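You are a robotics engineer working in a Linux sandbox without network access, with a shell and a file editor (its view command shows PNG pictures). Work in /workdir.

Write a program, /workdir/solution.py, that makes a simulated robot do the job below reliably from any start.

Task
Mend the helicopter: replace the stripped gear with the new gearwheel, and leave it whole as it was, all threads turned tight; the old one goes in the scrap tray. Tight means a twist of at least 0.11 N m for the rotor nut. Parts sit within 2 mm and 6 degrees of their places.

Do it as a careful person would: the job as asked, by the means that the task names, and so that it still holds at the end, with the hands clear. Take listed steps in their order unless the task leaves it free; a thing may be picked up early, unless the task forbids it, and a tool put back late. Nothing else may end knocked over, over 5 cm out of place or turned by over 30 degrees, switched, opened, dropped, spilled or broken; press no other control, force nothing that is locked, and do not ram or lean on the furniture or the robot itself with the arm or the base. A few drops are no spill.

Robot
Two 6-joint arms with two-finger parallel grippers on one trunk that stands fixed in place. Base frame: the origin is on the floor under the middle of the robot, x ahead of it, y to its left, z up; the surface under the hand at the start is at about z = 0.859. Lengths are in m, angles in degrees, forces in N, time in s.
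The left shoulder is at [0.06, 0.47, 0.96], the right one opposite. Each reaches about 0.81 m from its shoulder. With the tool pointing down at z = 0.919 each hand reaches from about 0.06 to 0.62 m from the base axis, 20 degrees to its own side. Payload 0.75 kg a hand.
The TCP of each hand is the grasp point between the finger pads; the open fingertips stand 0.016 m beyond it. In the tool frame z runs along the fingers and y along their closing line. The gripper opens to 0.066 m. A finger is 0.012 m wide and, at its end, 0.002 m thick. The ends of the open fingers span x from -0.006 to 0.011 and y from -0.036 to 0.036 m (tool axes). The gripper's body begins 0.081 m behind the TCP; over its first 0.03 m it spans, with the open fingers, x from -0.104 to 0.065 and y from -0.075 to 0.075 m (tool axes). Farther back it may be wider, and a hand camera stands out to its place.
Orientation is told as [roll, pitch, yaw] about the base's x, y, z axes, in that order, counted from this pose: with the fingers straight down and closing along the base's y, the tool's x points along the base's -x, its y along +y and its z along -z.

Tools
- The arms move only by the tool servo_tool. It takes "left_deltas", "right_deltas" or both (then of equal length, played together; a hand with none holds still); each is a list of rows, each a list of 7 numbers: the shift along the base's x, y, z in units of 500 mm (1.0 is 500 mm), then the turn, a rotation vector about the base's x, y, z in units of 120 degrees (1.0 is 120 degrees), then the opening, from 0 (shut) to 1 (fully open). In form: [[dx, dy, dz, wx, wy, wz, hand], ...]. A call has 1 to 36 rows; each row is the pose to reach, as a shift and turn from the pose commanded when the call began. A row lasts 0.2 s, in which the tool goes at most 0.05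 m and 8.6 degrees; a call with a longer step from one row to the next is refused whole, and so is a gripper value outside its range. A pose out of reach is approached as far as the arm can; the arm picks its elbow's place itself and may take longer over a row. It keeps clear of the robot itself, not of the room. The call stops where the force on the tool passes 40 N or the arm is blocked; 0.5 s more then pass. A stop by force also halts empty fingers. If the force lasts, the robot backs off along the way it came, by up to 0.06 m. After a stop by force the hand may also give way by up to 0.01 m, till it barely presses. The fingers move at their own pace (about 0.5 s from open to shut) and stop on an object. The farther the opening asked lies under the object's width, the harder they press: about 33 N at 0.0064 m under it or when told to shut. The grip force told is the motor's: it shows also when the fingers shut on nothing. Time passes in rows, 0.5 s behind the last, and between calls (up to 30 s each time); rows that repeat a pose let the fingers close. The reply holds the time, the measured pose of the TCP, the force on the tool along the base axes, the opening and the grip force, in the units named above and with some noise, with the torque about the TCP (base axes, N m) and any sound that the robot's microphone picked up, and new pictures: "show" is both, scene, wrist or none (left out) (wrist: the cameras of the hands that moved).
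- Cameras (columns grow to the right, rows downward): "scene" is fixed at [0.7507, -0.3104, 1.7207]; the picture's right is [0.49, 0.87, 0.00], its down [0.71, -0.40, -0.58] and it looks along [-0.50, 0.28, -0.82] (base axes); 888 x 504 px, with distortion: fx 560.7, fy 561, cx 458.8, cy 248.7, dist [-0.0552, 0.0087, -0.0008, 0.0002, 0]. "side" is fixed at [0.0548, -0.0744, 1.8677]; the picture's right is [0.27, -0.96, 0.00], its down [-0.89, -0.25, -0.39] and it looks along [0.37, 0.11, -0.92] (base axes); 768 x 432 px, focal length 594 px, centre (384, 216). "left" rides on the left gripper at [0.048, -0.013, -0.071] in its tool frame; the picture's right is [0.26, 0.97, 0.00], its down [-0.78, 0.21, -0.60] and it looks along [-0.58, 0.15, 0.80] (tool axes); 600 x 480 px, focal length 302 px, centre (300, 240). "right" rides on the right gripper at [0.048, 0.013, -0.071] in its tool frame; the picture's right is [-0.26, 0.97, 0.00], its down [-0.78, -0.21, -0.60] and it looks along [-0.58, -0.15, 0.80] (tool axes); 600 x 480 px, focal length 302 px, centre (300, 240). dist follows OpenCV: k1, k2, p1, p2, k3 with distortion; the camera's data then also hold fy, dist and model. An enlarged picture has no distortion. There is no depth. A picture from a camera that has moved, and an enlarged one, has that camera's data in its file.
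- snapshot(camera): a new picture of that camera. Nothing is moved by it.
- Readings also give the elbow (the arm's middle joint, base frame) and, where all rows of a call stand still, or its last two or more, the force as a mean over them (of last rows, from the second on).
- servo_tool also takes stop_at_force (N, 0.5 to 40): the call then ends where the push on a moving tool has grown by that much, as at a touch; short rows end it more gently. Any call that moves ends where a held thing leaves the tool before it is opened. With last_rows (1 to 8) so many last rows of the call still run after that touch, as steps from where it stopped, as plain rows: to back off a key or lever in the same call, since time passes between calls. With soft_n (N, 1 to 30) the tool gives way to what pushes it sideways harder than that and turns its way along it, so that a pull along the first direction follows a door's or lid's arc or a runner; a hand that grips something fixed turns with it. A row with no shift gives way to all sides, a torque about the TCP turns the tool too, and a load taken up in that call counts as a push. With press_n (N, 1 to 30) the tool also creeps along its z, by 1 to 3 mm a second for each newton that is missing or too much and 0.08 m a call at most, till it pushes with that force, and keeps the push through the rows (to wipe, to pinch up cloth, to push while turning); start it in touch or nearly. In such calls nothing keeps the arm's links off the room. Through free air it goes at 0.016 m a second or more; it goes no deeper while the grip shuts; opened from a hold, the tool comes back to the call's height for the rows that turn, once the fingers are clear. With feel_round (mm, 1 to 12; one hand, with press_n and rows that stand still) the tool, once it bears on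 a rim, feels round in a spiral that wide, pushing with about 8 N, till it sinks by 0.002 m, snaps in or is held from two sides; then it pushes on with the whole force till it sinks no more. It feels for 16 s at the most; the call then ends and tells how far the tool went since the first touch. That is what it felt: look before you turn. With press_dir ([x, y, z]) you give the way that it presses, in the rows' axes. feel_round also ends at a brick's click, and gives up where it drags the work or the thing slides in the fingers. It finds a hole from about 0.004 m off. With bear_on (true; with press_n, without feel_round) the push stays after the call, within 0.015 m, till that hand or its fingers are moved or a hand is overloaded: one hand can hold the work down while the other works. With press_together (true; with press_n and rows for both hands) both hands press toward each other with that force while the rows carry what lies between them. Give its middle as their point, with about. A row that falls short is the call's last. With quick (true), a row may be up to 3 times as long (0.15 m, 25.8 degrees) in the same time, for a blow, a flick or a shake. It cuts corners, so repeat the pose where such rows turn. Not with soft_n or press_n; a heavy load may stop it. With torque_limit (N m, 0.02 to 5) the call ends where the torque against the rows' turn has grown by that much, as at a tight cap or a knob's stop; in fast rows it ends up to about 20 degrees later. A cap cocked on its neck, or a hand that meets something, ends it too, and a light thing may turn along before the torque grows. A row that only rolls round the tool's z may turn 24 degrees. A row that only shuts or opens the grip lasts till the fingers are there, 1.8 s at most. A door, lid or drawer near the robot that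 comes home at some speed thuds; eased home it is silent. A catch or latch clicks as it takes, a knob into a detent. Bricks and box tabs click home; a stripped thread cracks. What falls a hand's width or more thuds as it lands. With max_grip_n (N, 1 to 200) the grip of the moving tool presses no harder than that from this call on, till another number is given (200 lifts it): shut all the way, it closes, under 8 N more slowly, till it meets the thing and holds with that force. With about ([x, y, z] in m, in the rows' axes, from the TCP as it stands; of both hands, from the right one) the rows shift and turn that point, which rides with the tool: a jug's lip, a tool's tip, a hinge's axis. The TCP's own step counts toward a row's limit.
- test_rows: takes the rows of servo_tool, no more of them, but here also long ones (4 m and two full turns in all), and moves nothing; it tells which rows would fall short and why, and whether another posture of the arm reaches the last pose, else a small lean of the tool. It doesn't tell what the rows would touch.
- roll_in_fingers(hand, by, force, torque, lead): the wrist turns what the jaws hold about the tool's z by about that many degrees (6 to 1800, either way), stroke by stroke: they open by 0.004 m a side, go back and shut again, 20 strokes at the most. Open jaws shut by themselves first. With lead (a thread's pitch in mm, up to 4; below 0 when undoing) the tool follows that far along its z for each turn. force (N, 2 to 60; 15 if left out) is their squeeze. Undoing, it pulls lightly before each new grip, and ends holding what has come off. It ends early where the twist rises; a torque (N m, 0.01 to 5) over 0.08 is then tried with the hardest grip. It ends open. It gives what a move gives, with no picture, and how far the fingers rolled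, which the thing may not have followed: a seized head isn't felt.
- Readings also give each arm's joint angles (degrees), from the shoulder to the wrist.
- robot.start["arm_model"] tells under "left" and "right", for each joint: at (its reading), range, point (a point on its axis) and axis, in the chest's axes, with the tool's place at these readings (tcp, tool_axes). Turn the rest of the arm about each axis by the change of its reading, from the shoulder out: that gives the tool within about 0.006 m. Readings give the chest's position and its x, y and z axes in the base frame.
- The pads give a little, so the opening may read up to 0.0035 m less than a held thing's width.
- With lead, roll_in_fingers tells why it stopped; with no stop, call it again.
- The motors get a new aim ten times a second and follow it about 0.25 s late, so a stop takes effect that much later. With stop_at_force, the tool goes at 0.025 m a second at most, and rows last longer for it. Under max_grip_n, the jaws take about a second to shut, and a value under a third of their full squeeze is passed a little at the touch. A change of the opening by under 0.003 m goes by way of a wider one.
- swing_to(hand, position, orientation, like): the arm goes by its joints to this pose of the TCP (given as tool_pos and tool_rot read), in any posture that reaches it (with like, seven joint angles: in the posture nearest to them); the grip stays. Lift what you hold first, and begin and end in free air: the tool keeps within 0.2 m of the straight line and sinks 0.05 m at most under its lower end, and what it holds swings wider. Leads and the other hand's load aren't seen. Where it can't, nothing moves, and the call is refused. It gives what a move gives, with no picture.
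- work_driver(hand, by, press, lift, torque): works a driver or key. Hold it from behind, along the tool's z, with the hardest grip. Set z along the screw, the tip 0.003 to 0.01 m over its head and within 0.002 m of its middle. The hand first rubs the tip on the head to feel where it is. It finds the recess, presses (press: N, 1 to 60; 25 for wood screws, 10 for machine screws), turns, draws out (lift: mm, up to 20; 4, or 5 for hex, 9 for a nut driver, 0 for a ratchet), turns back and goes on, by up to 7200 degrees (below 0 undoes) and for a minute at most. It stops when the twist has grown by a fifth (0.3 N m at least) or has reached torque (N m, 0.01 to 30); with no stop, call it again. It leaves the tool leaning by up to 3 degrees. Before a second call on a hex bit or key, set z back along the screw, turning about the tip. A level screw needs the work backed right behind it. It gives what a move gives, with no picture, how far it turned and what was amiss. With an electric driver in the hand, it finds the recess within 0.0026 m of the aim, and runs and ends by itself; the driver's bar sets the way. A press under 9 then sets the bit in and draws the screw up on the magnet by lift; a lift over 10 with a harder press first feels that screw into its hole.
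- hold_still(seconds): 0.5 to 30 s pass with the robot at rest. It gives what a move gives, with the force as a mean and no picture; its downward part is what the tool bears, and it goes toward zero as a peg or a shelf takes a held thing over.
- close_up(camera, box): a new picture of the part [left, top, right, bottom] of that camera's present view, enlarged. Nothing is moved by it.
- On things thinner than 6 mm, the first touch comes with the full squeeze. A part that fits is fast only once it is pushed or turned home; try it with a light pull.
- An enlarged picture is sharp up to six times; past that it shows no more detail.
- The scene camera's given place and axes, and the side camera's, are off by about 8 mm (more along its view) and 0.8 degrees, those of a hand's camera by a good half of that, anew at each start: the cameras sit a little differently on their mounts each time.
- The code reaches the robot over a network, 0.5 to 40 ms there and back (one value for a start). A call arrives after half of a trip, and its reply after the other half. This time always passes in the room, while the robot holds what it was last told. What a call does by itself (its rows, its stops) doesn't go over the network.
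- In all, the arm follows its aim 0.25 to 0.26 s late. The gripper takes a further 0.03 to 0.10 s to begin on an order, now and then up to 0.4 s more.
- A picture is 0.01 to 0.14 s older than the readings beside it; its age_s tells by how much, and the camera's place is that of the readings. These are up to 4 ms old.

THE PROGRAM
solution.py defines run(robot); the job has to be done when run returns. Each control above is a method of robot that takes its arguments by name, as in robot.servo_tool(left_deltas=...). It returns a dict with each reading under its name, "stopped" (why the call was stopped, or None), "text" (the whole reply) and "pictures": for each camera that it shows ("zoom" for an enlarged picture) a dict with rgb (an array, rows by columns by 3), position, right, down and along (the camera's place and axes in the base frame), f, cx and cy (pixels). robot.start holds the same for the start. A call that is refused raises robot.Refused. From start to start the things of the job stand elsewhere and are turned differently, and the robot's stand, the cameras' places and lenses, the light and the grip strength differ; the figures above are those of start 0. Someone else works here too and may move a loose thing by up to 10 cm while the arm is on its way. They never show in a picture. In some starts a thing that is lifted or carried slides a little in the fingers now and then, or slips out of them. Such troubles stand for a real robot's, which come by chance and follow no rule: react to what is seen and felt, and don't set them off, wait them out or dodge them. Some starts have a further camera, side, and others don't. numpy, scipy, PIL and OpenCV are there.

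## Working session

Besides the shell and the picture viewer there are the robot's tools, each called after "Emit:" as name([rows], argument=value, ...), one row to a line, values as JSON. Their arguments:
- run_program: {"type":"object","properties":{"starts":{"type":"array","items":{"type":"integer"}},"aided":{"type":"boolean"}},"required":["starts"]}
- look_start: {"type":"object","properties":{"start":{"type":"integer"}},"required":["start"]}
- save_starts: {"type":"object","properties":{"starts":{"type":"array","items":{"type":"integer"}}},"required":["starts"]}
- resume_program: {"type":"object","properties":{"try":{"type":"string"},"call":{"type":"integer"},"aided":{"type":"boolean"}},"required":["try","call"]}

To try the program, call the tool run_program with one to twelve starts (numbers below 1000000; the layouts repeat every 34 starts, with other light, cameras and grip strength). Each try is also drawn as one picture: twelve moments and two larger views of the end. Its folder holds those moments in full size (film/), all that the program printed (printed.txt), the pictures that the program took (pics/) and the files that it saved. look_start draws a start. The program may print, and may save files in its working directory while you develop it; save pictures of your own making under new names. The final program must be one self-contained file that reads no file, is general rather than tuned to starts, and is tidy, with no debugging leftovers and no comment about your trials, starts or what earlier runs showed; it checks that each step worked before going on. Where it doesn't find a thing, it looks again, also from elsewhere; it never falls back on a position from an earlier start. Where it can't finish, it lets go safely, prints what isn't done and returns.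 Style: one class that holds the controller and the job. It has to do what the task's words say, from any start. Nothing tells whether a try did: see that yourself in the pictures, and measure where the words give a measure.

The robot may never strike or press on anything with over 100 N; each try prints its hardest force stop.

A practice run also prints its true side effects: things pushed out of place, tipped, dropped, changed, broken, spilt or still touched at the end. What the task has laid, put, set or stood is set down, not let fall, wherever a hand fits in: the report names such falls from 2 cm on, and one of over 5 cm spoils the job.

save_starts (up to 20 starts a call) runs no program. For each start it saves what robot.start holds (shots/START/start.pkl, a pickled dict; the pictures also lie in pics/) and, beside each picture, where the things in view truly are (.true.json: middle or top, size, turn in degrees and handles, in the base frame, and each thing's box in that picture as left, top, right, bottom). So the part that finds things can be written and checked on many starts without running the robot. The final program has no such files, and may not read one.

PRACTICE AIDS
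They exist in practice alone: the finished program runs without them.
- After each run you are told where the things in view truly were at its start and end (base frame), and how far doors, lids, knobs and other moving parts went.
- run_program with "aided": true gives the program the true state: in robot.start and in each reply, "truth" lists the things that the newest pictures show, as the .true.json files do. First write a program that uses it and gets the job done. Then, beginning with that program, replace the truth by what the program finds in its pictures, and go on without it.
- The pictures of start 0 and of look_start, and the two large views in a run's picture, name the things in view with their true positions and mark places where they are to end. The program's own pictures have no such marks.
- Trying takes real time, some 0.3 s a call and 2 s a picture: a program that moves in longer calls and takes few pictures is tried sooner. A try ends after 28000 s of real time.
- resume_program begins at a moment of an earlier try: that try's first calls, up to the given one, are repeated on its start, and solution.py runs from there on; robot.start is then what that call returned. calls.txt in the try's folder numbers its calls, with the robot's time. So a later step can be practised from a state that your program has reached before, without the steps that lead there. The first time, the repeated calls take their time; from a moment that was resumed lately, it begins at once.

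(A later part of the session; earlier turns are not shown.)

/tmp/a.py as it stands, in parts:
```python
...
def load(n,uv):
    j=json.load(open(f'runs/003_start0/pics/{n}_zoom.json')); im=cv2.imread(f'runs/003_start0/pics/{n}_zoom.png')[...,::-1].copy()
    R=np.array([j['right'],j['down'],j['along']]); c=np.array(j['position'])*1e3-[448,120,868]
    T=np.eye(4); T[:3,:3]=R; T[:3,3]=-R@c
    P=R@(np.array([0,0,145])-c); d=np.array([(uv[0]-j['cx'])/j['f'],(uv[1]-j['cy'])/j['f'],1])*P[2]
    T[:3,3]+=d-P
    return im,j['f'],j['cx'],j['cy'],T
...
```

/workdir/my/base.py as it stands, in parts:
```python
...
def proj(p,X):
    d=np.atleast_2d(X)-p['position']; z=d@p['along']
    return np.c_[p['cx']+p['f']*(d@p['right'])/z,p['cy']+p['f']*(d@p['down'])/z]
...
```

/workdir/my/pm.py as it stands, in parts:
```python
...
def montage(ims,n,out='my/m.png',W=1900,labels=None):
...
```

View /workdir/my/m.png

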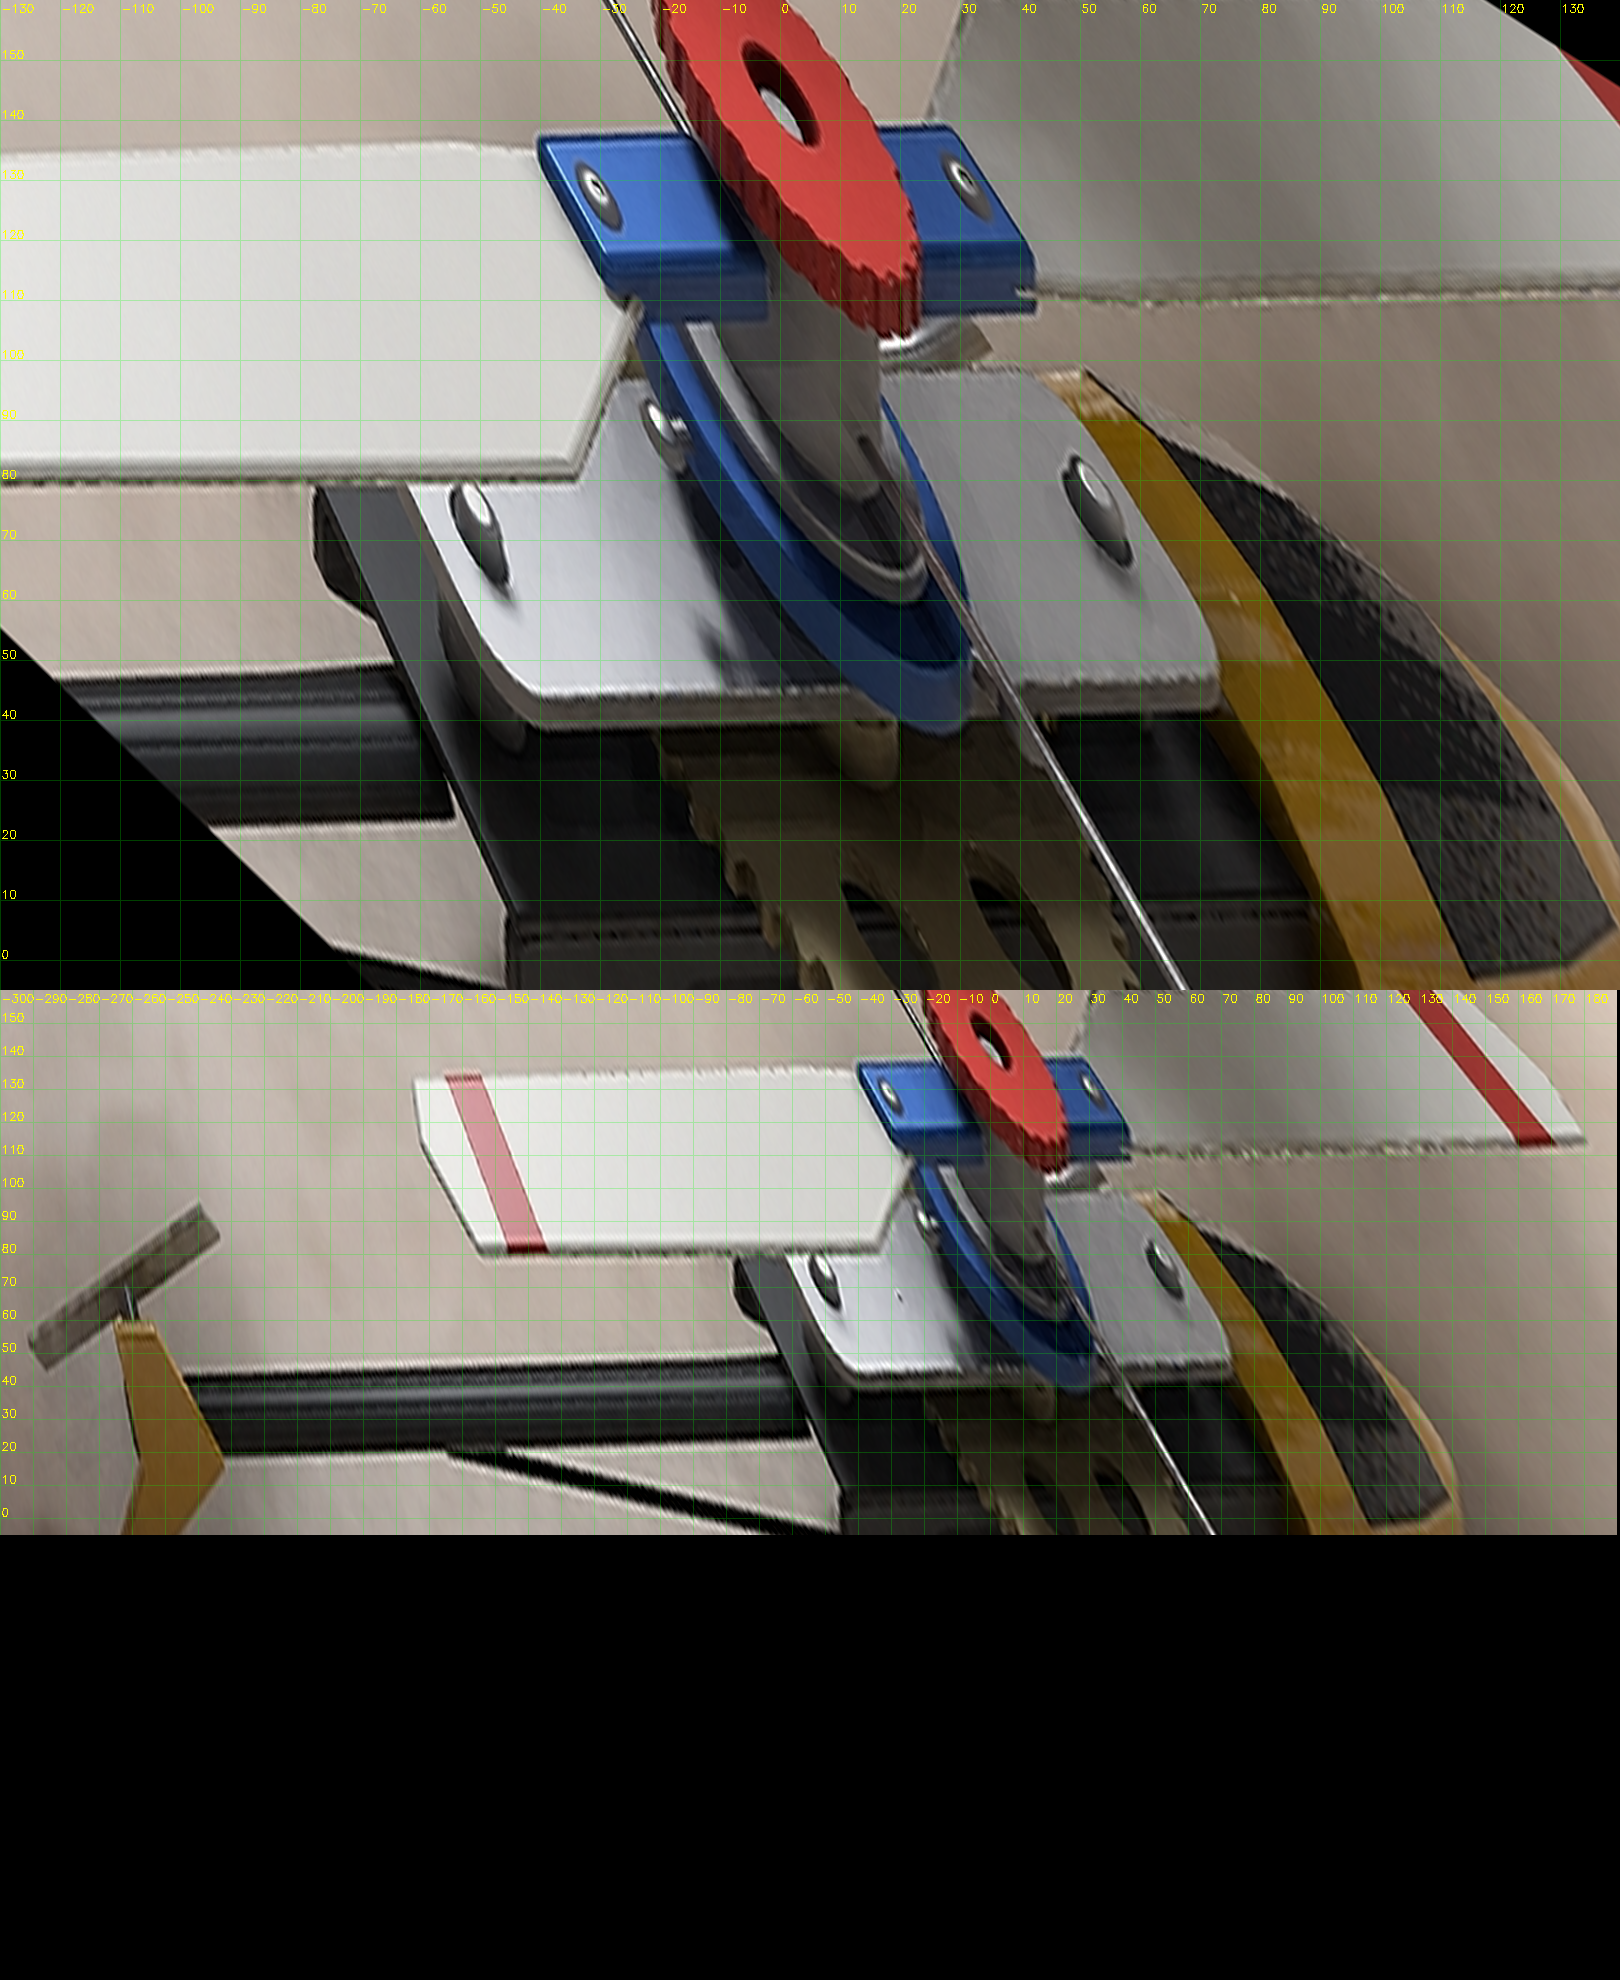

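```bash
cd /workdir; cat > my/vis.py <<'E'
import numpy as np, cv2
from scipy.spatial.transform import Rotation as Rot
from scipy.spatial import ConvexHull

def frame(p=(0,0,0), R=None, yaw=None):
    T=np.eye(4); T[:3,3]=p
    if R is not None: T[:3,:3]=R
    if yaw is not None: T[:3,:3]=Rot.from_euler('z',yaw,degrees=True).as_matrix()
    return T
inv=np.linalg.inv
def apply(T,X): return np.asarray(X,float)@T[:3,:3].T+T[:3,3]
def twist(d): return frame(d[:3],Rot.from_rotvec(d[3:]).as_matrix())
def untwist(T): return np.r_[T[:3,3],Rot.from_matrix(T[:3,:3]).as_rotvec()]
def unit(v): return v/np.maximum(np.linalg.norm(v,axis=-1,keepdims=True),1e-12)

class Shape:
    """Edge samples of a rigid thing, and the convex solids that can hide them (mm)."""
    def __init__(s):
        s.P=np.zeros((0,3)); s.D=np.zeros((0,3)); s.rad=np.zeros(0); s.solids=[]; s.tag=[]; s.name=''
    def add(s,P,D,rad=0.):
        s.P=np.vstack([s.P,P]); s.D=np.vstack([s.D,unit(np.broadcast_to(D,P.shape))])
        s.rad=np.r_[s.rad,np.broadcast_to(rad,len(P))]; s.tag+=[s.name]*len(P)
    def line(s,a,b,n):
        a,b=np.array(a,float),np.array(b,float); t=(np.arange(n)[:,None]+.5)/n
        s.add(a+t*(b-a),b-a)
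    def path(s,pts,n):
        for a,b in zip(pts[:-1],pts[1:]): s.line(a,b,n)
    def tube(s,a,b,r,n,r2=None):
        a,b=np.array(a,float),np.array(b,float); t=(np.arange(n)+.5)/n
        rr=r+t*((r if r2 is None else r2)-r)
        for side in (1,-1): s.add(a+t[:,None]*(b-a),b-a,side*rr)
    def ring(s,z,r,n,x=0,y=0,span=(0,360)):
        a=np.radians(span[0]+(np.arange(n)+.5)/n*(span[1]-span[0])); c,si=np.cos(a),np.sin(a)
        s.add(np.c_[x+r*c,y+r*si,z+0*a],np.c_[-si,c,0*a])
    def solid(s,pts):
        eq=ConvexHull(np.array(pts,float)).equations
        s.solids.append(eq[np.unique(eq.round(4),axis=0,return_index=True)[1]])
    def box(s,x,y,z): s.solid([(a,b,c) for a in x for b in y for c in z])
    def drum(s,z0,z1,r,x=0,y=0):
        a=np.arange(16)*np.pi/8
        s.solid([(x+r*np.cos(t),y+r*np.sin(t),z) for t in a for z in (z0,z1)])
    def points(s,eye):
        v=eye-s.P; v-=s.D*np.sum(v*s.D,1,keepdims=True); d=np.linalg.norm(v,axis=1); v=unit(v)
        k=np.clip(np.abs(s.rad)/np.maximum(d,1e-6),0,1)
        return s.P+np.cross(s.D,v)*(s.rad*np.sqrt(1-k*k))[:,None]+v*(np.abs(s.rad)*k)[:,None]
    def hides(s,X,eye,skin=0.35):
        hid=np.zeros(len(X),bool); d=eye-X
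        for eq in s.solids:
            h=X@eq[:,:3].T+eq[:,3]+skin; k=d@eq[:,:3].T
            t=-h/np.where(np.abs(k)<1e-9,1e-9,k)
            hid|=np.maximum(np.where(k<=-1e-9,t,0).max(1),0)<np.minimum(np.where(k>-1e-9,t,1).min(1),1)
        return hid

class View:
    """A picture, its lens, and its colour gradients."""
    def __init__(s,pic):
        s.rgb=pic['rgb']; s.f=pic['f']; s.c=np.array([pic['cx'],pic['cy']])-.5
        s.told=frame(np.array(pic['position'])*1e3,Rot.from_matrix(np.array([pic['right'],pic['down'],pic['along']]).T).as_matrix())
        s.h,s.w=s.rgb.shape[:2]
        g=np.log(cv2.GaussianBlur(s.rgb.astype(np.float32),(0,0),0.9)+40)
        r,gr,b=g[...,0],g[...,1],g[...,2]
        s.feat=np.dstack([(r+gr+b)/3,r-gr,0.7*((r+gr)/2-b)])
    def project(s,C): return s.c+s.f*C[...,:2]/np.maximum(C[...,2:],1e-3)

def samples(shape,view,T,covers=()):
    """T: thing -> camera. covers: (shape, pose in camera) that can hide it."""
    eye=inv(T)[:3,3]; X=shape.points(eye); C=apply(T,X); uv=view.project(C)
    t=view.project(apply(T,X+0.1*shape.D))-uv; L=np.linalg.norm(t,axis=1); t=unit(t)
    ok=(C[:,2]>10)&(uv>3).all(1)&(uv<[view.w-4,view.h-4]).all(1)&(L*C[:,2]/view.f>0.03)
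    i=np.flatnonzero(ok); i=i[~shape.hides(X[i],eye)]
    for other,To in covers:
        Ti=inv(To); i=i[~other.hides(apply(Ti,C[i]),Ti[:3,3],getattr(other,'skin',0.35))]
    return i,X[i],uv[i],np.c_[-t[i,1],t[i,0]]

def edges(view,uv,n,reach,keep=4):
    """The strongest colour steps along each normal: offsets (px) and weights."""
    o=np.arange(-reach-2,reach+2.01,1.0); t=np.c_[n[:,1],-n[:,0]]; prof=0
    for k in (-1.5,0,1.5):
        q=(uv[:,None]+o[None,:,None]*n[:,None]+k*t[:,None]).astype(np.float32)
        prof=prof+cv2.remap(view.feat,q[...,0],q[...,1],cv2.INTER_CUBIC,borderMode=cv2.BORDER_REPLICATE)/3
    g=np.linalg.norm(prof[:,2:]-prof[:,:-2],axis=2)/2
    a,b,c=g[:,:-2],g[:,1:-1],g[:,2:]
    peak=np.where((b>a)&(b>=c),b,0)
    off=o[2:-2]+np.clip((a-c)/np.minimum(2*(a-2*b+c),-1e-9),-.5,.5)
    j=np.argsort(-peak,axis=1)[:,:keep]
    m=np.take_along_axis(peak,j,1)
    return np.take_along_axis(off,j,1),np.clip((m-0.008)/0.03,0,1)*(0.5+0.5*np.clip(m/0.15,0,1))

def jac(view,T,X,n):
    C=apply(T,X); z=C[:,2]
    g=np.c_[n,-(n*C[:,:2]).sum(1)/z]*(view.f/z)[:,None]@T[:3,:3]
    return np.c_[g,np.cross(X,g)]

def assign(off,w,sig):
    p=w*np.exp(-0.5*(off/sig)**2); tot=p.sum(1)
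    return (p*off).sum(1)/(tot+1e-9),tot/(tot+0.15)

def fit(shape,views,T,prior,covers=(),sigmas=(5,3,2,1.4,1.0),noise=1.5):
    T0=T.copy(); Li=inv(prior)
    for sig in sigmas:
        data=[]
        for v in views:
            i,X,uv,n=samples(shape,v,T,covers)
            if len(i): data.append((v,X,uv,n,*edges(v,uv,n,int(3*sig+2))))
        for it in range(4):
            H=Li.copy(); g=-Li@untwist(inv(T0)@T); W=[]
            for v,X,uv,n,off,w in data:
                r,k=assign(off-((v.project(apply(T,X))-uv)*n).sum(1)[:,None],w,sig)
                Jm=jac(v,T,X,n); kk=k/(noise*sig)**2
                H+=Jm.T@(Jm*kk[:,None]); g+=Jm.T@(r*kk); W.append(k)
            T=T@twist(np.linalg.solve(H,g))
    W=np.concatenate(W) if W else np.zeros(1)
    return T,H-Li,W

def grad_bank(view,spread):
    gx=cv2.Sobel(view.feat,-1,1,0)/8; gy=cv2.Sobel(view.feat,-1,0,1)/8
    m=np.sqrt((gx*gx+gy*gy).sum(2)); out=[]
    for a in np.arange(8)*np.pi/8:
        g=np.linalg.norm(gx*np.cos(a)+gy*np.sin(a),axis=2)
        e=((g/(m+1e-6))**6*np.clip((m-0.008)/0.04,0,1)).astype(np.float32)
        e=cv2.GaussianBlur(cv2.dilate(e,np.ones((2*spread+1,)*2)),(0,0),spread)
        out.append(e-0.7*cv2.blur(e,(41,41)))
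    return np.array(out)

def shift_scores(bank,uv,n,R):
    b=np.round(np.arctan2(n[:,1],n[:,0])/(np.pi/8)).astype(int)%8; acc=np.zeros((2*R+1,2*R+1),np.float32)
    for (u,v),k in zip(np.round(uv).astype(int),b): acc+=bank[k,v:v+2*R+1,u:u+2*R+1]
    return acc

def draw(shape,view,T,covers=(),img=None,col=(0,255,0),k=1):
    img=cv2.resize(view.rgb,None,fx=k,fy=k,interpolation=cv2.INTER_CUBIC) if img is None else img
    i,X,uv,n=samples(shape,view,T,covers)
    for p in (uv+.5)*k-.5: cv2.circle(img,tuple(np.round(p*16).astype(int)),14,col,-1,cv2.LINE_AA,4)
    return img
E
cat > my/model0.py <<'E'
from vis import *
P0=dict(skx=40,skr=2.5,bz=36,br=5,nr=12.8,nh=3.5,nz=136,hr=9,gx=5,gy=36,gz1=128.5,gz0=120,blz=124,bl0=5,bl1=19,st0=150,st1=161,fz=110,fr=1.2,p0=55,p1=78,py=9,pz=111,
 sr=17,sz1=97,sz0=89,sfr=13,brx=10,bry=60,brz=75,gr=31.5,gz=57,fx=15,fzz=50)
def whole(p):
    g=type('o',(),p); s=Shape()
    for k in (1,-1):
        s.name='skid'; s.tube((k*g.skx,-45,2.5),(k*g.skx,50,2.5),g.skr,16)
        s.name='grip'; s.path([(g.gx,k*10,g.gz1),(g.gx,k*g.gy,g.gz1),(-g.gx,k*g.gy,g.gz1),(-g.gx,k*10,g.gz1)],5)
        for x in (1,-1): s.line((x*g.gx,k*10,g.gz0),(x*g.gx,k*34,g.gz0),5)
        s.box((-g.gx,g.gx),(k*5,k*g.gy),(g.gz0,g.gz1))
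        s.name='blade'
        for x in (g.bl0,-g.bl1): s.line((k*x,k*60,g.blz),(k*x,k*160,g.blz),12)
        for y in (g.st0,g.st1): s.line((k*g.bl0,k*y,g.blz+1),(-k*g.bl1,k*y,g.blz+1),5)
        s.solid([(k*x,k*y,z) for x,y in[(g.bl0,34),(-4,34),(-g.bl1,55),(-g.bl1,168),(0,176),(g.bl0,172)] for z in (g.blz-1,g.blz+1)])
        s.name='fly'; s.tube((k*12,0,g.fz),(k*53,0,g.fz),g.fr,6)
        s.path([(k*g.p0,g.py,g.pz),(k*g.p1,g.py,g.pz),(k*g.p1,-g.py,g.pz),(k*g.p0,-g.py,g.pz),(k*g.p0,g.py,g.pz)],4)
        s.box((k*g.p0,k*g.p1),(-g.py,g.py),(g.pz-2,g.pz))
        s.name='bridge'; s.line((k*g.brx,-54,g.brz),(k*g.brx,54,g.brz),14); s.line((k*g.brx,-54,70),(k*g.brx,54,70),14); s.line((-5,k*g.bry,g.brz),(5,k*g.bry,g.brz),3)
    s.box((-g.brx,g.brx),(-g.bry,g.bry),(70,g.brz))
    s.name='boom'; s.tube((0,-70,g.bz),(0,-240,g.bz),g.br,18)
    s.name='nut'; s.ring(145,g.nr,24); s.ring(g.nz,g.nr,24); s.ring(145,g.nh,10); s.drum(g.nz,145,13); s.tube((0,0,137),(0,0,144),g.nr,3)
    s.name='hub'; s.tube((0,0,103),(0,0,118),g.hr,4); s.drum(102,132,g.hr)
    s.name='swash'; s.ring(g.sz1,g.sr,24); s.ring(g.sz0,g.sr,24); s.drum(g.sz0,g.sz1,g.sr); s.ring(102,g.sfr,20); s.drum(97,102,g.sfr)
    s.name='gear'; s.ring(g.gz,g.gr,30); s.drum(52,g.gz,32)
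    s.box((-g.fx,g.fx),(-62,62),(20,g.fzz)); s.solid([(x,62,z) for x in(-20,20) for z in (20,58)]+[(0,131,30),(0,125,25)])
    return s
E
cat > my/ba0.py <<'E'
import sys; sys.path.insert(0,'my')
from base import *; from model0 import *; from pm import montage
def fingers0(w):
    s=Shape(); s.skin=-4.
    for k in (1,-1):
        s.solid([(x,k*(w/2+y),z) for x,y,z in [(-6,0,16),(6,0,16),(-6,2,16),(6,2,16),(-12,0,-60),(30,0,-50),(-12,20,-60),(30,20,-50)]])
    return s
CAM={'left':frame([47.6,-12.6,-71.2],Rot.from_matrix(np.array([[.256,.9666,0],[-.776,.2055,-.596],[-.5765,.1527,.8027]]).T).as_matrix()),
     'right':frame([47.6,12.6,-71.2],Rot.from_matrix(np.array([[-.256,.9666,0],[-.776,-.2055,-.596],[-.5765,-.1527,.8027]]).T).as_matrix())}
if __name__=='__main__':
  G=[]
  sh=whole(P0)
  for d in ('007_start0','007_start6'):
    P=pickle.load(open(f'runs/{d}/pics.pkl','rb'))
    for i,p in enumerate(P):
        if p['tag'] not in('heli','side'): continue
        if p['kind']!='zoom':
            nut=[t for t in p['read']['truth'] if t['name']=='rotor nut']
            if nut: H=frame(np.array(nut[0]['centre'])*1e3-[0,0,138],yaw=nut[0]['yaw']+90)
            G.append(dict(d=d,i=i,pics=[p],H=H,cam=p['cam'],read=p['read']))
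        else: G[-1]['pics'].append(p)
  ims=[];lab=[]
  for g in G:
    vs=[View(p) for p in g['pics']]; v=vs[0]; T=inv(v.told)@g['H']; cov=[(fingers0(66),inv(CAM[g['cam']]))]
    R=45; bank=np.pad(grad_bank(v,2),((0,0),(R,R),(R,R))); best=None
    c=apply(T,[0,0,100])
    for roll in np.arange(-6,6.1,2):
      for dz in (-12,-6,0,6,12):
        Tt=frame(unit(c)*dz,Rot.from_rotvec(unit(c)*np.radians(roll)).as_matrix())@T
        i,X,uv,n=samples(sh,v,Tt,cov); a=shift_scores(bank,uv,n,R); y,x=np.unravel_index(a.argmax(),a.shape)
        if best is None or a.max()>best[0]:
            c0=apply(Tt,[0,0,100]); c1=c0+np.array([x-R,y-R,0])*c0[2]/v.f
            best=(a.max(),frame(R=Rot.align_vectors([unit(c1)],[unit(c0)])[0].as_matrix())@Tt)
    pr=np.diag([10,10,10,.05,.05,.05])**2
    T,Hh,W=fit(sh,[v],best[1],pr,cov,sigmas=(4,3,2,1.5))
    T,Hh,W=fit(sh,vs,T,pr,cov,sigmas=(4,3,2,1.5))
    g['T']=T; g['q']=W.mean(); e=untwist(g['H']@inv(T)@inv(v.told)); 
    print(g['d'],g['i'],round(W.mean(),2),len(W),np.round((g['H']@inv(T))[:3,3]-v.told[:3,3],1),np.round(np.degrees(e[3:]),1))
    ims.append(draw(sh,v,T,cov)); lab.append(g['i'])
  pickle.dump(G,open('my/G0.pkl','wb'))
  montage([ims[i] for i in (0,1,2,6,10,12,13,14,18)],3,labels=[lab[i] for i in (0,1,2,6,10,12,13,14,18)])
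E
time python3 my/ba0.py
```

```text
007_start0 10 0.75 531 [-0.9 -4.7  2.4] [2.  0.8 4. ]
007_start0 12 0.75 473 [-4.3 -0.8  4.5] [1.8 0.6 3.8]
007_start0 14 0.77 544 [-4.1  3.2  3.8] [1.8 0.4 3.8]
007_start0 16 0.78 502 [-0.8  6.1  3.8] [1.6 0.5 4. ]
007_start0 18 0.78 486 [ 2.7 -5.1  0.4] [2.1 0.4 4.2]
007_start0 20 0.78 536 [ 6.1 -2.3  0.7] [1.8 0.6 4. ]
007_start0 22 0.77 536 [-1.2 -4.9  2.8] [2.1 0.6 3.8]
007_start0 24 0.78 494 [-2.2 -4.1  3.2] [2.  0.2 3.6]
007_start0 26 0.77 581 [-4.8  2.8  5.1] [1.7 0.6 4.5]
007_start0 28 0.75 598 [-5.5  2.3  4.6] [1.7 0.6 4.6]
007_start0 30 0.76 520 [-5.5 -0.4  3.4] [1.2 0.3 4.6]
007_start0 32 0.78 653 [-3.   5.   2.6] [1.6 0.3 4.3]
007_start0 34 0.78 475 [-5.6 -2.9 -2.7] [ 0.4 -1.6  3.9]
007_start0 36 0.73 526 [-2.8 -0.9 -2.9] [-0.3 -0.2  3.3]
007_start0 38 0.77 390 [3.5 0.5 8.7] [0.3 2.  2.7]
007_start0 40 0.7 144 [-1.3  1.4  5.6] [-0.1  2.1  3.4]
007_start0 42 0.77 121 [3.2 0.4 1.4] [-0.3  3.3  2.3]
007_start0 44 0.75 688 [-1.5  2.2  6.8] [2.  1.  3.2]
007_start0 46 0.7 775 [-8.7  7.  -7.4] [ 1.8  2.2 -0.2]
007_start0 50 0.71 815 [-7.2 26.4  0.5] [ 3.1  1.1 -4.3]
007_start0 54 0.73 862 [-6.2 -4.9 -1. ] [-1.1  3.4 -1.3]
007_start0 58 0.76 963 [-6.2  7.5 -0.4] [-1.1  1.3 -4.8]
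007_start6 10 0.77 486 [6.  8.6 2.8] [2.7 2.5 1.3]
007_start6 12 0.77 457 [7.9 8.2 4.1] [2.3 2.5 1.2]
007_start6 14 0.79 554 [7.2 7.1 3.2] [1.9 2.4 1.9]
007_start6 16 0.8 502 [7.7 5.2 1.2] [1.9 3.  1.3]
007_start6 18 0.79 448 [ 3.9  6.9 -0.2] [3.4 2.4 1.6]
007_start6 20 0.79 509 [ 3.5  5.6 -1.8] [3.2 3.  1.3]
007_start6 22 0.77 539 [5.8 8.9 2.8] [2.9 2.2 1.1]
007_start6 24 0.79 407 [ 5.  10.3  3.5] [2.8 2.  1. ]
007_start6 26 0.78 577 [6.5 6.  3.8] [1.8 2.9 1.9]
007_start6 28 0.78 627 [4.8 5.1 2. ] [1.4 2.9 2.2]
007_start6 30 0.78 497 [5.1 7.5 3.4] [1.8 2.2 2.4]
007_start6 32 0.79 636 [5.9 3.5 0.1] [1.6 3.2 1.7]
007_start6 34 0.8 386 [ 2.8 12.3 -2.7] [ 2.3 -0.4  2.2]
007_start6 36 0.76 517 [ 7.  12.  -4.3] [ 1.9 -0.4  2.4]
007_start6 38 0.77 378 [13.8  7.5  5.7] [2.8 1.5 3.5]
007_start6 40 0.7 169 [7.1 7.5 2.4] [1.  2.7 1.5]
007_start6 42 0.73 174 [10.4  3.1 -1.7] [-0.8  4.8  0.5]
007_start6 44 0.77 674 [7.5 3.8 4.4] [1.1 3.3 1. ]
007_start6 46 0.64 352 [ 10.  -28.6   8.3] [ 1.   6.7 -3.2]
007_start6 50 0.68 328 [12.6 -5.   0.4] [-2.1  2.6 -2.7]
007_start6 54 0.64 563 [ 2.  -4.7 -0.7] [-1.4  2.7 -1.6]
007_start6 58 0.71 1033 [15.4 -8.4 -1.8] [-1.9  2.2  0.1]
real	0m35.187s
user	0m33.811s
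sys	0m1.266s
```

View /workdir/my/m.png

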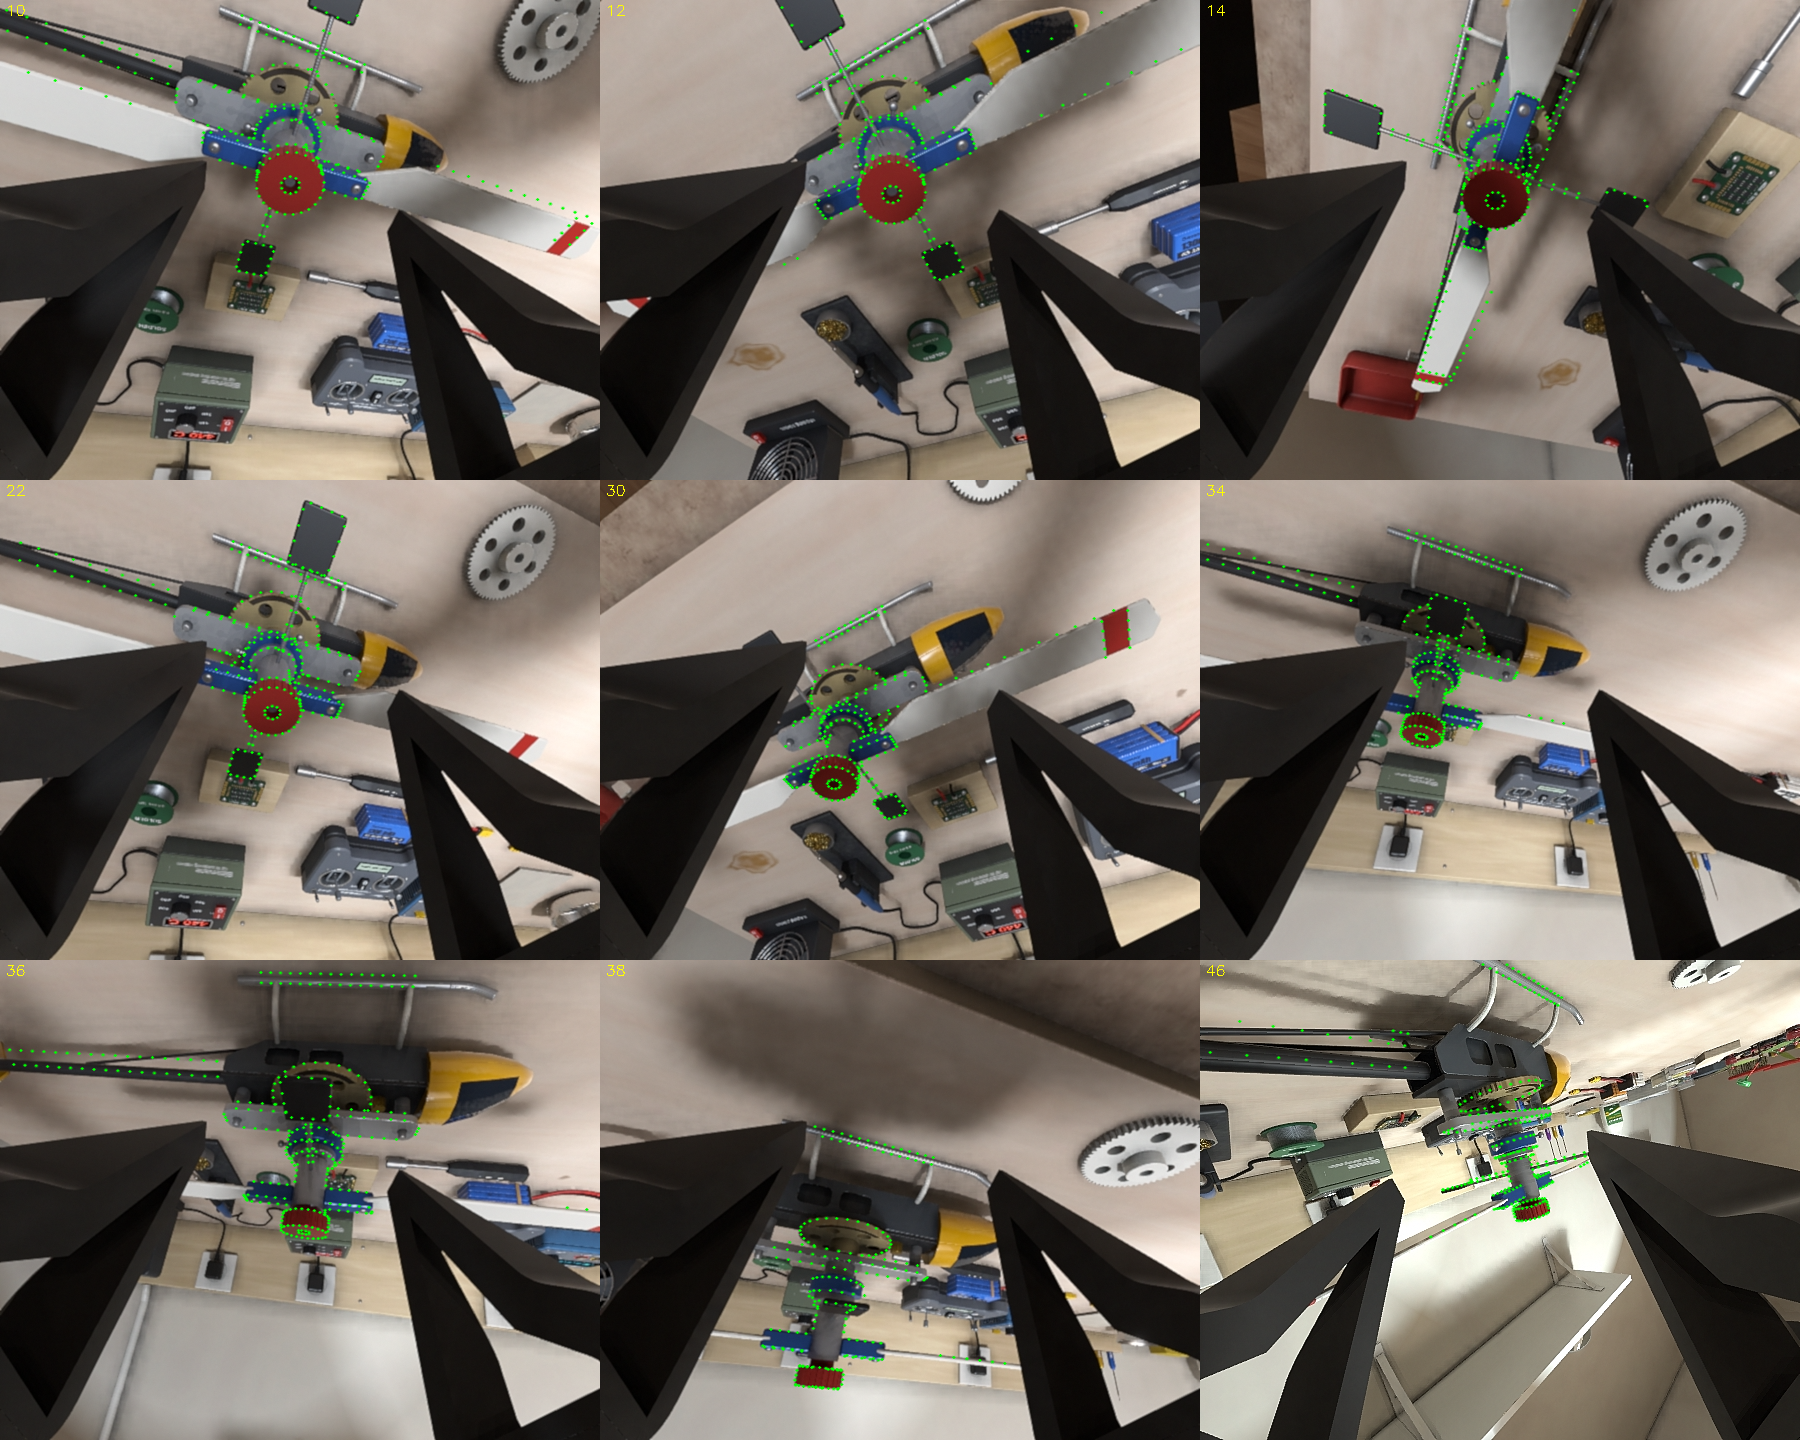

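```bash
cd /workdir; cat > my/ba.py <<'E'
from vis import *
def bundle(make,P,free,G,sigmas,psig=2.0,verbose=True):
    """G: dicts with vs, T, cov; optional 'fix' (pose fixed), 'arg' (extra argument of make), 'pr' (prior sigmas)."""
    P=dict(P); n=len(free)
    for sig in sigmas:
        cache={}
        def shapes(arg):
            if arg not in cache:
                mk=(lambda q:make(q)) if arg is None else (lambda q:make(q,arg))
                sh=mk(P); so=Shape.solid; Shape.solid=lambda s,p:None
                cache[arg]=(sh,[mk(dict(P,**{k:P[k]+0.02})) for k in free]); Shape.solid=so
            return cache[arg]
        data=[]
        for g in G:
            sh,dsh=shapes(g.get('arg')); T=g['T']; eye=inv(T)[:3,3]; X0=sh.points(eye)
            dX=np.stack([(d.points(eye)-X0)/0.02 for d in dsh],-1); A=[];B=[];O=[];W=[];S=[];tags=[]
            for v in g['vs']:
                i,X,uv,nn=samples(sh,v,T,g.get('cov',()))
                if not len(i): continue
                sc=max(1,(v.f/np.median(apply(T,X)[:,2])/3.5))**0.5 if sig>1.3 else 1
                off,w=edges(v,uv,nn,int(3*sig*sc+2)); Jm=jac(v,T,X,nn); S.append(np.full(len(i),sig*sc))
                A.append(Jm); B.append(np.einsum('ij,ijk->ik',Jm[:,:3],dX[i])); O.append(off); W.append(w); tags+=[sh.tag[k] for k in i]
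            data.append((np.vstack(A),np.vstack(B),np.vstack(O),np.vstack(W),np.concatenate(S),np.array(tags)))
        dp=np.zeros(n); dT=np.zeros((len(G),6))
        for it in range(6):
            H=np.eye(n)/psig**2; b=-dp/psig**2; keep=[]
            for j,(A,B,O,W,S,tags) in enumerate(data):
                r,k=assign(O-(A@dT[j]+B@dp)[:,None],W,S[:,None]); G[j]['q']=k.mean(); G[j]['res']=(r,k,tags); k=k/(2*S)**2
                pr=np.diag(1/np.array(G[j].get('pr',[10,10,10,.1,.1,.1]))**2)*(1e10 if G[j].get('fix') else 1)
                Haa=inv(A.T@(A*k[:,None])+pr); Hab=A.T@(B*k[:,None]); ga=A.T@(r*k)-pr@dT[j]
                H+=B.T@(B*k[:,None])-Hab.T@Haa@Hab; b+=B.T@(r*k)-Hab.T@Haa@ga; keep.append((Haa,Hab,ga))
            d=np.linalg.solve(H,b); dp+=d
            for j,(Haa,Hab,ga) in enumerate(keep): dT[j]+=Haa@(ga-Hab@d)
        for k,d in zip(free,dp): P[k]+=d
        for g,d in zip(G,dT): g['T']=g['T']@twist(d)
    sd=np.sqrt(np.diag(inv(H)))
    if verbose:
        print(', '.join(f'{k}={P[k]:.2f}'+(f'(±{s:.1f})' if s>.15 else '') for k,s in zip(free,sd)))
        r,k,t=[np.concatenate([g['res'][i] for g in G]) for i in range(3)]
        print({str(x):(round(float(k[t==x].mean()),2),round(float(np.sqrt((r[t==x]**2*k[t==x]).sum()/k[t==x].sum())),2)) for x in sorted(set(t))})
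    return P
E
cat > /tmp/a.py <<'E'
import sys; sys.path.insert(0,'my')
from base import *; from model0 import *; from pm import montage; from ba import *; from ba0 import CAM,fingers0
G=pickle.load(open('my/G0.pkl','rb'))
for g in G: g['vs']=[View(p) for p in g['pics']]; g['cov']=[(fingers0(66),inv(CAM[g['cam']]))]
use=[g for g in G if g['i']<40]
P=dict(P0,bl1=15.5,bz=40,bl0=6)
P=bundle(whole,P,[k for k in P if k not in('bry','fx','fzz')],use,[3,3,3,2,2,2,1.5,1.5,1,1])
sh=whole(P)
for g in G:
    if g['i']>=40:
        v=g['vs'][0]; T=inv(v.told)@g['H']
        R=60; bank=np.pad(grad_bank(v,2),((0,0),(R,R),(R,R))); best=None
        for yaw in np.arange(-6,6.1,2):
         for roll in np.arange(-6,6.1,2):
          for dz in (-12,0,12):
            c=apply(T,[0,0,100])
            Tt=frame(unit(c)*dz,Rot.from_rotvec(unit(c)*np.radians(roll)).as_matrix())@T@frame(yaw=yaw)
            i,X,uv,n=samples(sh,v,Tt,g['cov']); a=shift_scores(bank,uv,n,R); y,x=np.unravel_index(a.argmax(),a.shape)
            if best is None or a.max()>best[0]:
                c0=apply(Tt,[0,0,100]); c1=c0+np.array([x-R,y-R,0])*c0[2]/v.f
                best=(a.max(),frame(R=Rot.align_vectors([unit(c1)],[unit(c0)])[0].as_matrix())@Tt)
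        pr=np.diag([10,10,10,.05,.05,.05])**2
        T,Hh,W=fit(sh,[v],best[1],pr,g['cov'],sigmas=(3,2,1.5))
        g['T'],Hh,W=fit(sh,g['vs'],T,pr,g['cov'],sigmas=(4,3,2,1.5)); print(g['d'],g['i'],W.mean())
use=[g for g in G if g['i']<40 or (g['i']>42 and g['d'][-1]=='0')]
P=bundle(whole,P,[k for k in P if k not in('bry','fx','fzz')],use,[3,2,2,1.5,1.5,1,1])
for g in G:
    v=g['vs'][0]; e=untwist(g['H']@inv(g['T'])@inv(v.told))
    if g['d'][-1]=='0': print(g['i'],round(g['q'],2),np.round((g['H']@inv(g['T']))[:3,3]-v.told[:3,3],1),np.round(np.degrees(e[3:]),1))
sh=whole(P)
sel=[(0,1),(13,1),(14,1),(18,1),(18,2),(19,3)]
montage([draw(sh,G[i]['vs'][j],G[i]['T'],G[i]['cov']) for i,j in sel],3)
for g in G: del g['vs'],g['cov']
pickle.dump((G,P),open('my/G1.pkl','wb'))
E
time python3 /tmp/a.py
```

```text
skx=39.41, skr=2.53, bz=41.85(±0.2), br=4.07, nr=12.71, nh=3.25, nz=136.45, hr=8.97, gx=4.73, gy=35.64, gz1=128.16, gz0=120.06, blz=124.36, bl0=6.23, bl1=15.54, st0=150.65(±0.3), st1=160.71(±0.3), fz=109.18, fr=-0.00, p0=53.91, p1=77.95, py=9.36, pz=111.10, sr=16.75, sz1=95.05, sz0=86.64, sfr=13.29, brx=10.04, brz=75.00, gr=30.14, gz=54.91
{'blade': (0.81, 0.62), 'boom': (0.83, 0.56), 'bridge': (0.76, 0.71), 'fly': (0.77, 0.68), 'gear': (0.55, 1.01), 'grip': (0.8, 0.61), 'hub': (0.75, 0.62), 'nut': (0.82, 0.63), 'skid': (0.75, 0.58), 'swash': (0.72, 0.75)}
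007_start0 40 0.6598373308563813
007_start0 42 0.7722437744485077
007_start0 44 0.804082523926591
007_start0 46 0.7439951032177257
007_start0 50 0.7716398176317246
007_start0 54 0.7892609751195863
007_start0 58 0.8004784195758493
007_start6 40 0.7831643716517346
007_start6 42 0.5887818730519403
007_start6 44 0.8157501732263658
007_start6 46 0.7453529081342037
007_start6 50 0.6984075358503673
007_start6 54 0.7449624007691653
007_start6 58 0.7714781498946062
skx=39.98, skr=2.47, bz=41.69, br=4.15, nr=12.70, nh=3.25, nz=136.33, hr=8.98, gx=4.72, gy=35.68, gz1=128.16, gz0=119.76, blz=124.18, bl0=6.45, bl1=15.44, st0=150.54(±0.2), st1=160.91(±0.2), fz=109.92, fr=0.00, p0=53.98, p1=77.98, py=9.39, pz=111.24, sr=16.78, sz1=94.66, sz0=86.19, sfr=13.34, brx=10.12, brz=74.76, gr=30.24, gz=54.16
{'blade': (0.8, 0.65), 'boom': (0.82, 0.59), 'bridge': (0.76, 0.68), 'fly': (0.76, 0.66), 'gear': (0.54, 0.96), 'grip': (0.79, 0.68), 'hub': (0.77, 0.59), 'nut': (0.81, 0.65), 'skid': (0.75, 0.59), 'swash': (0.72, 0.74)}
10 0.75 [-0.4 -4.7  1.9] [2.  0.9 4. ]
12 0.74 [-3.2 -1.4  3.1] [1.9 0.9 3.9]
14 0.75 [-4.2  2.7  3.5] [1.9 0.3 3.9]
16 0.76 [-1.2  4.9  3.2] [1.9 0.3 3.8]
18 0.75 [ 2.7 -4.3  0.2] [1.9 0.5 3.8]
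20 0.75 [ 5.6 -1.7  0.1] [1.7 0.5 3.8]
22 0.74 [-0.7 -4.2  2.4] [1.9 0.6 3.8]
24 0.75 [-1.3 -4.   2.7] [2.  0.4 3.6]
26 0.75 [-3.8  1.3  4. ] [1.9 0.4 3.9]
28 0.77 [-3.5  1.7  5. ] [1.9 0.5 3.7]
30 0.74 [-2.6 -0.1  4.2] [1.7 0.7 3.5]
32 0.77 [-1.4  5.4  3.6] [1.8 0.6 4.1]
34 0.74 [-1.6 -3.3  0.6] [ 0.8 -0.1  3.7]
36 0.7 [-4.1 -1.6 -1.8] [ 0.  -0.   3.4]
38 0.69 [-0.3  0.9  7.8] [0.3 1.7 2.6]
40 0.7 [ 6.8 12.8 -0.5] [-2.6  1.9 -0.4]
42 0.77 [ -4.5 -10.6  10.7] [3.9 1.8 4.8]
44 0.75 [-4.2  1.6  6.6] [1.9 1.1 3.9]
46 0.73 [-9.6  9.8 -5.1] [ 2.   3.3 -0.9]
50 0.72 [-3.1 14.7 -0.8] [ 4.   1.2 -1.1]
54 0.77 [-7.1 -1.7 -3.8] [-0.5  3.4 -1.7]
58 0.76 [-5.8  6.2 -1.3] [-0.9  1.3 -4.6]
real	0m47.905s
user	0m46.683s
sys	0m1.319s
```

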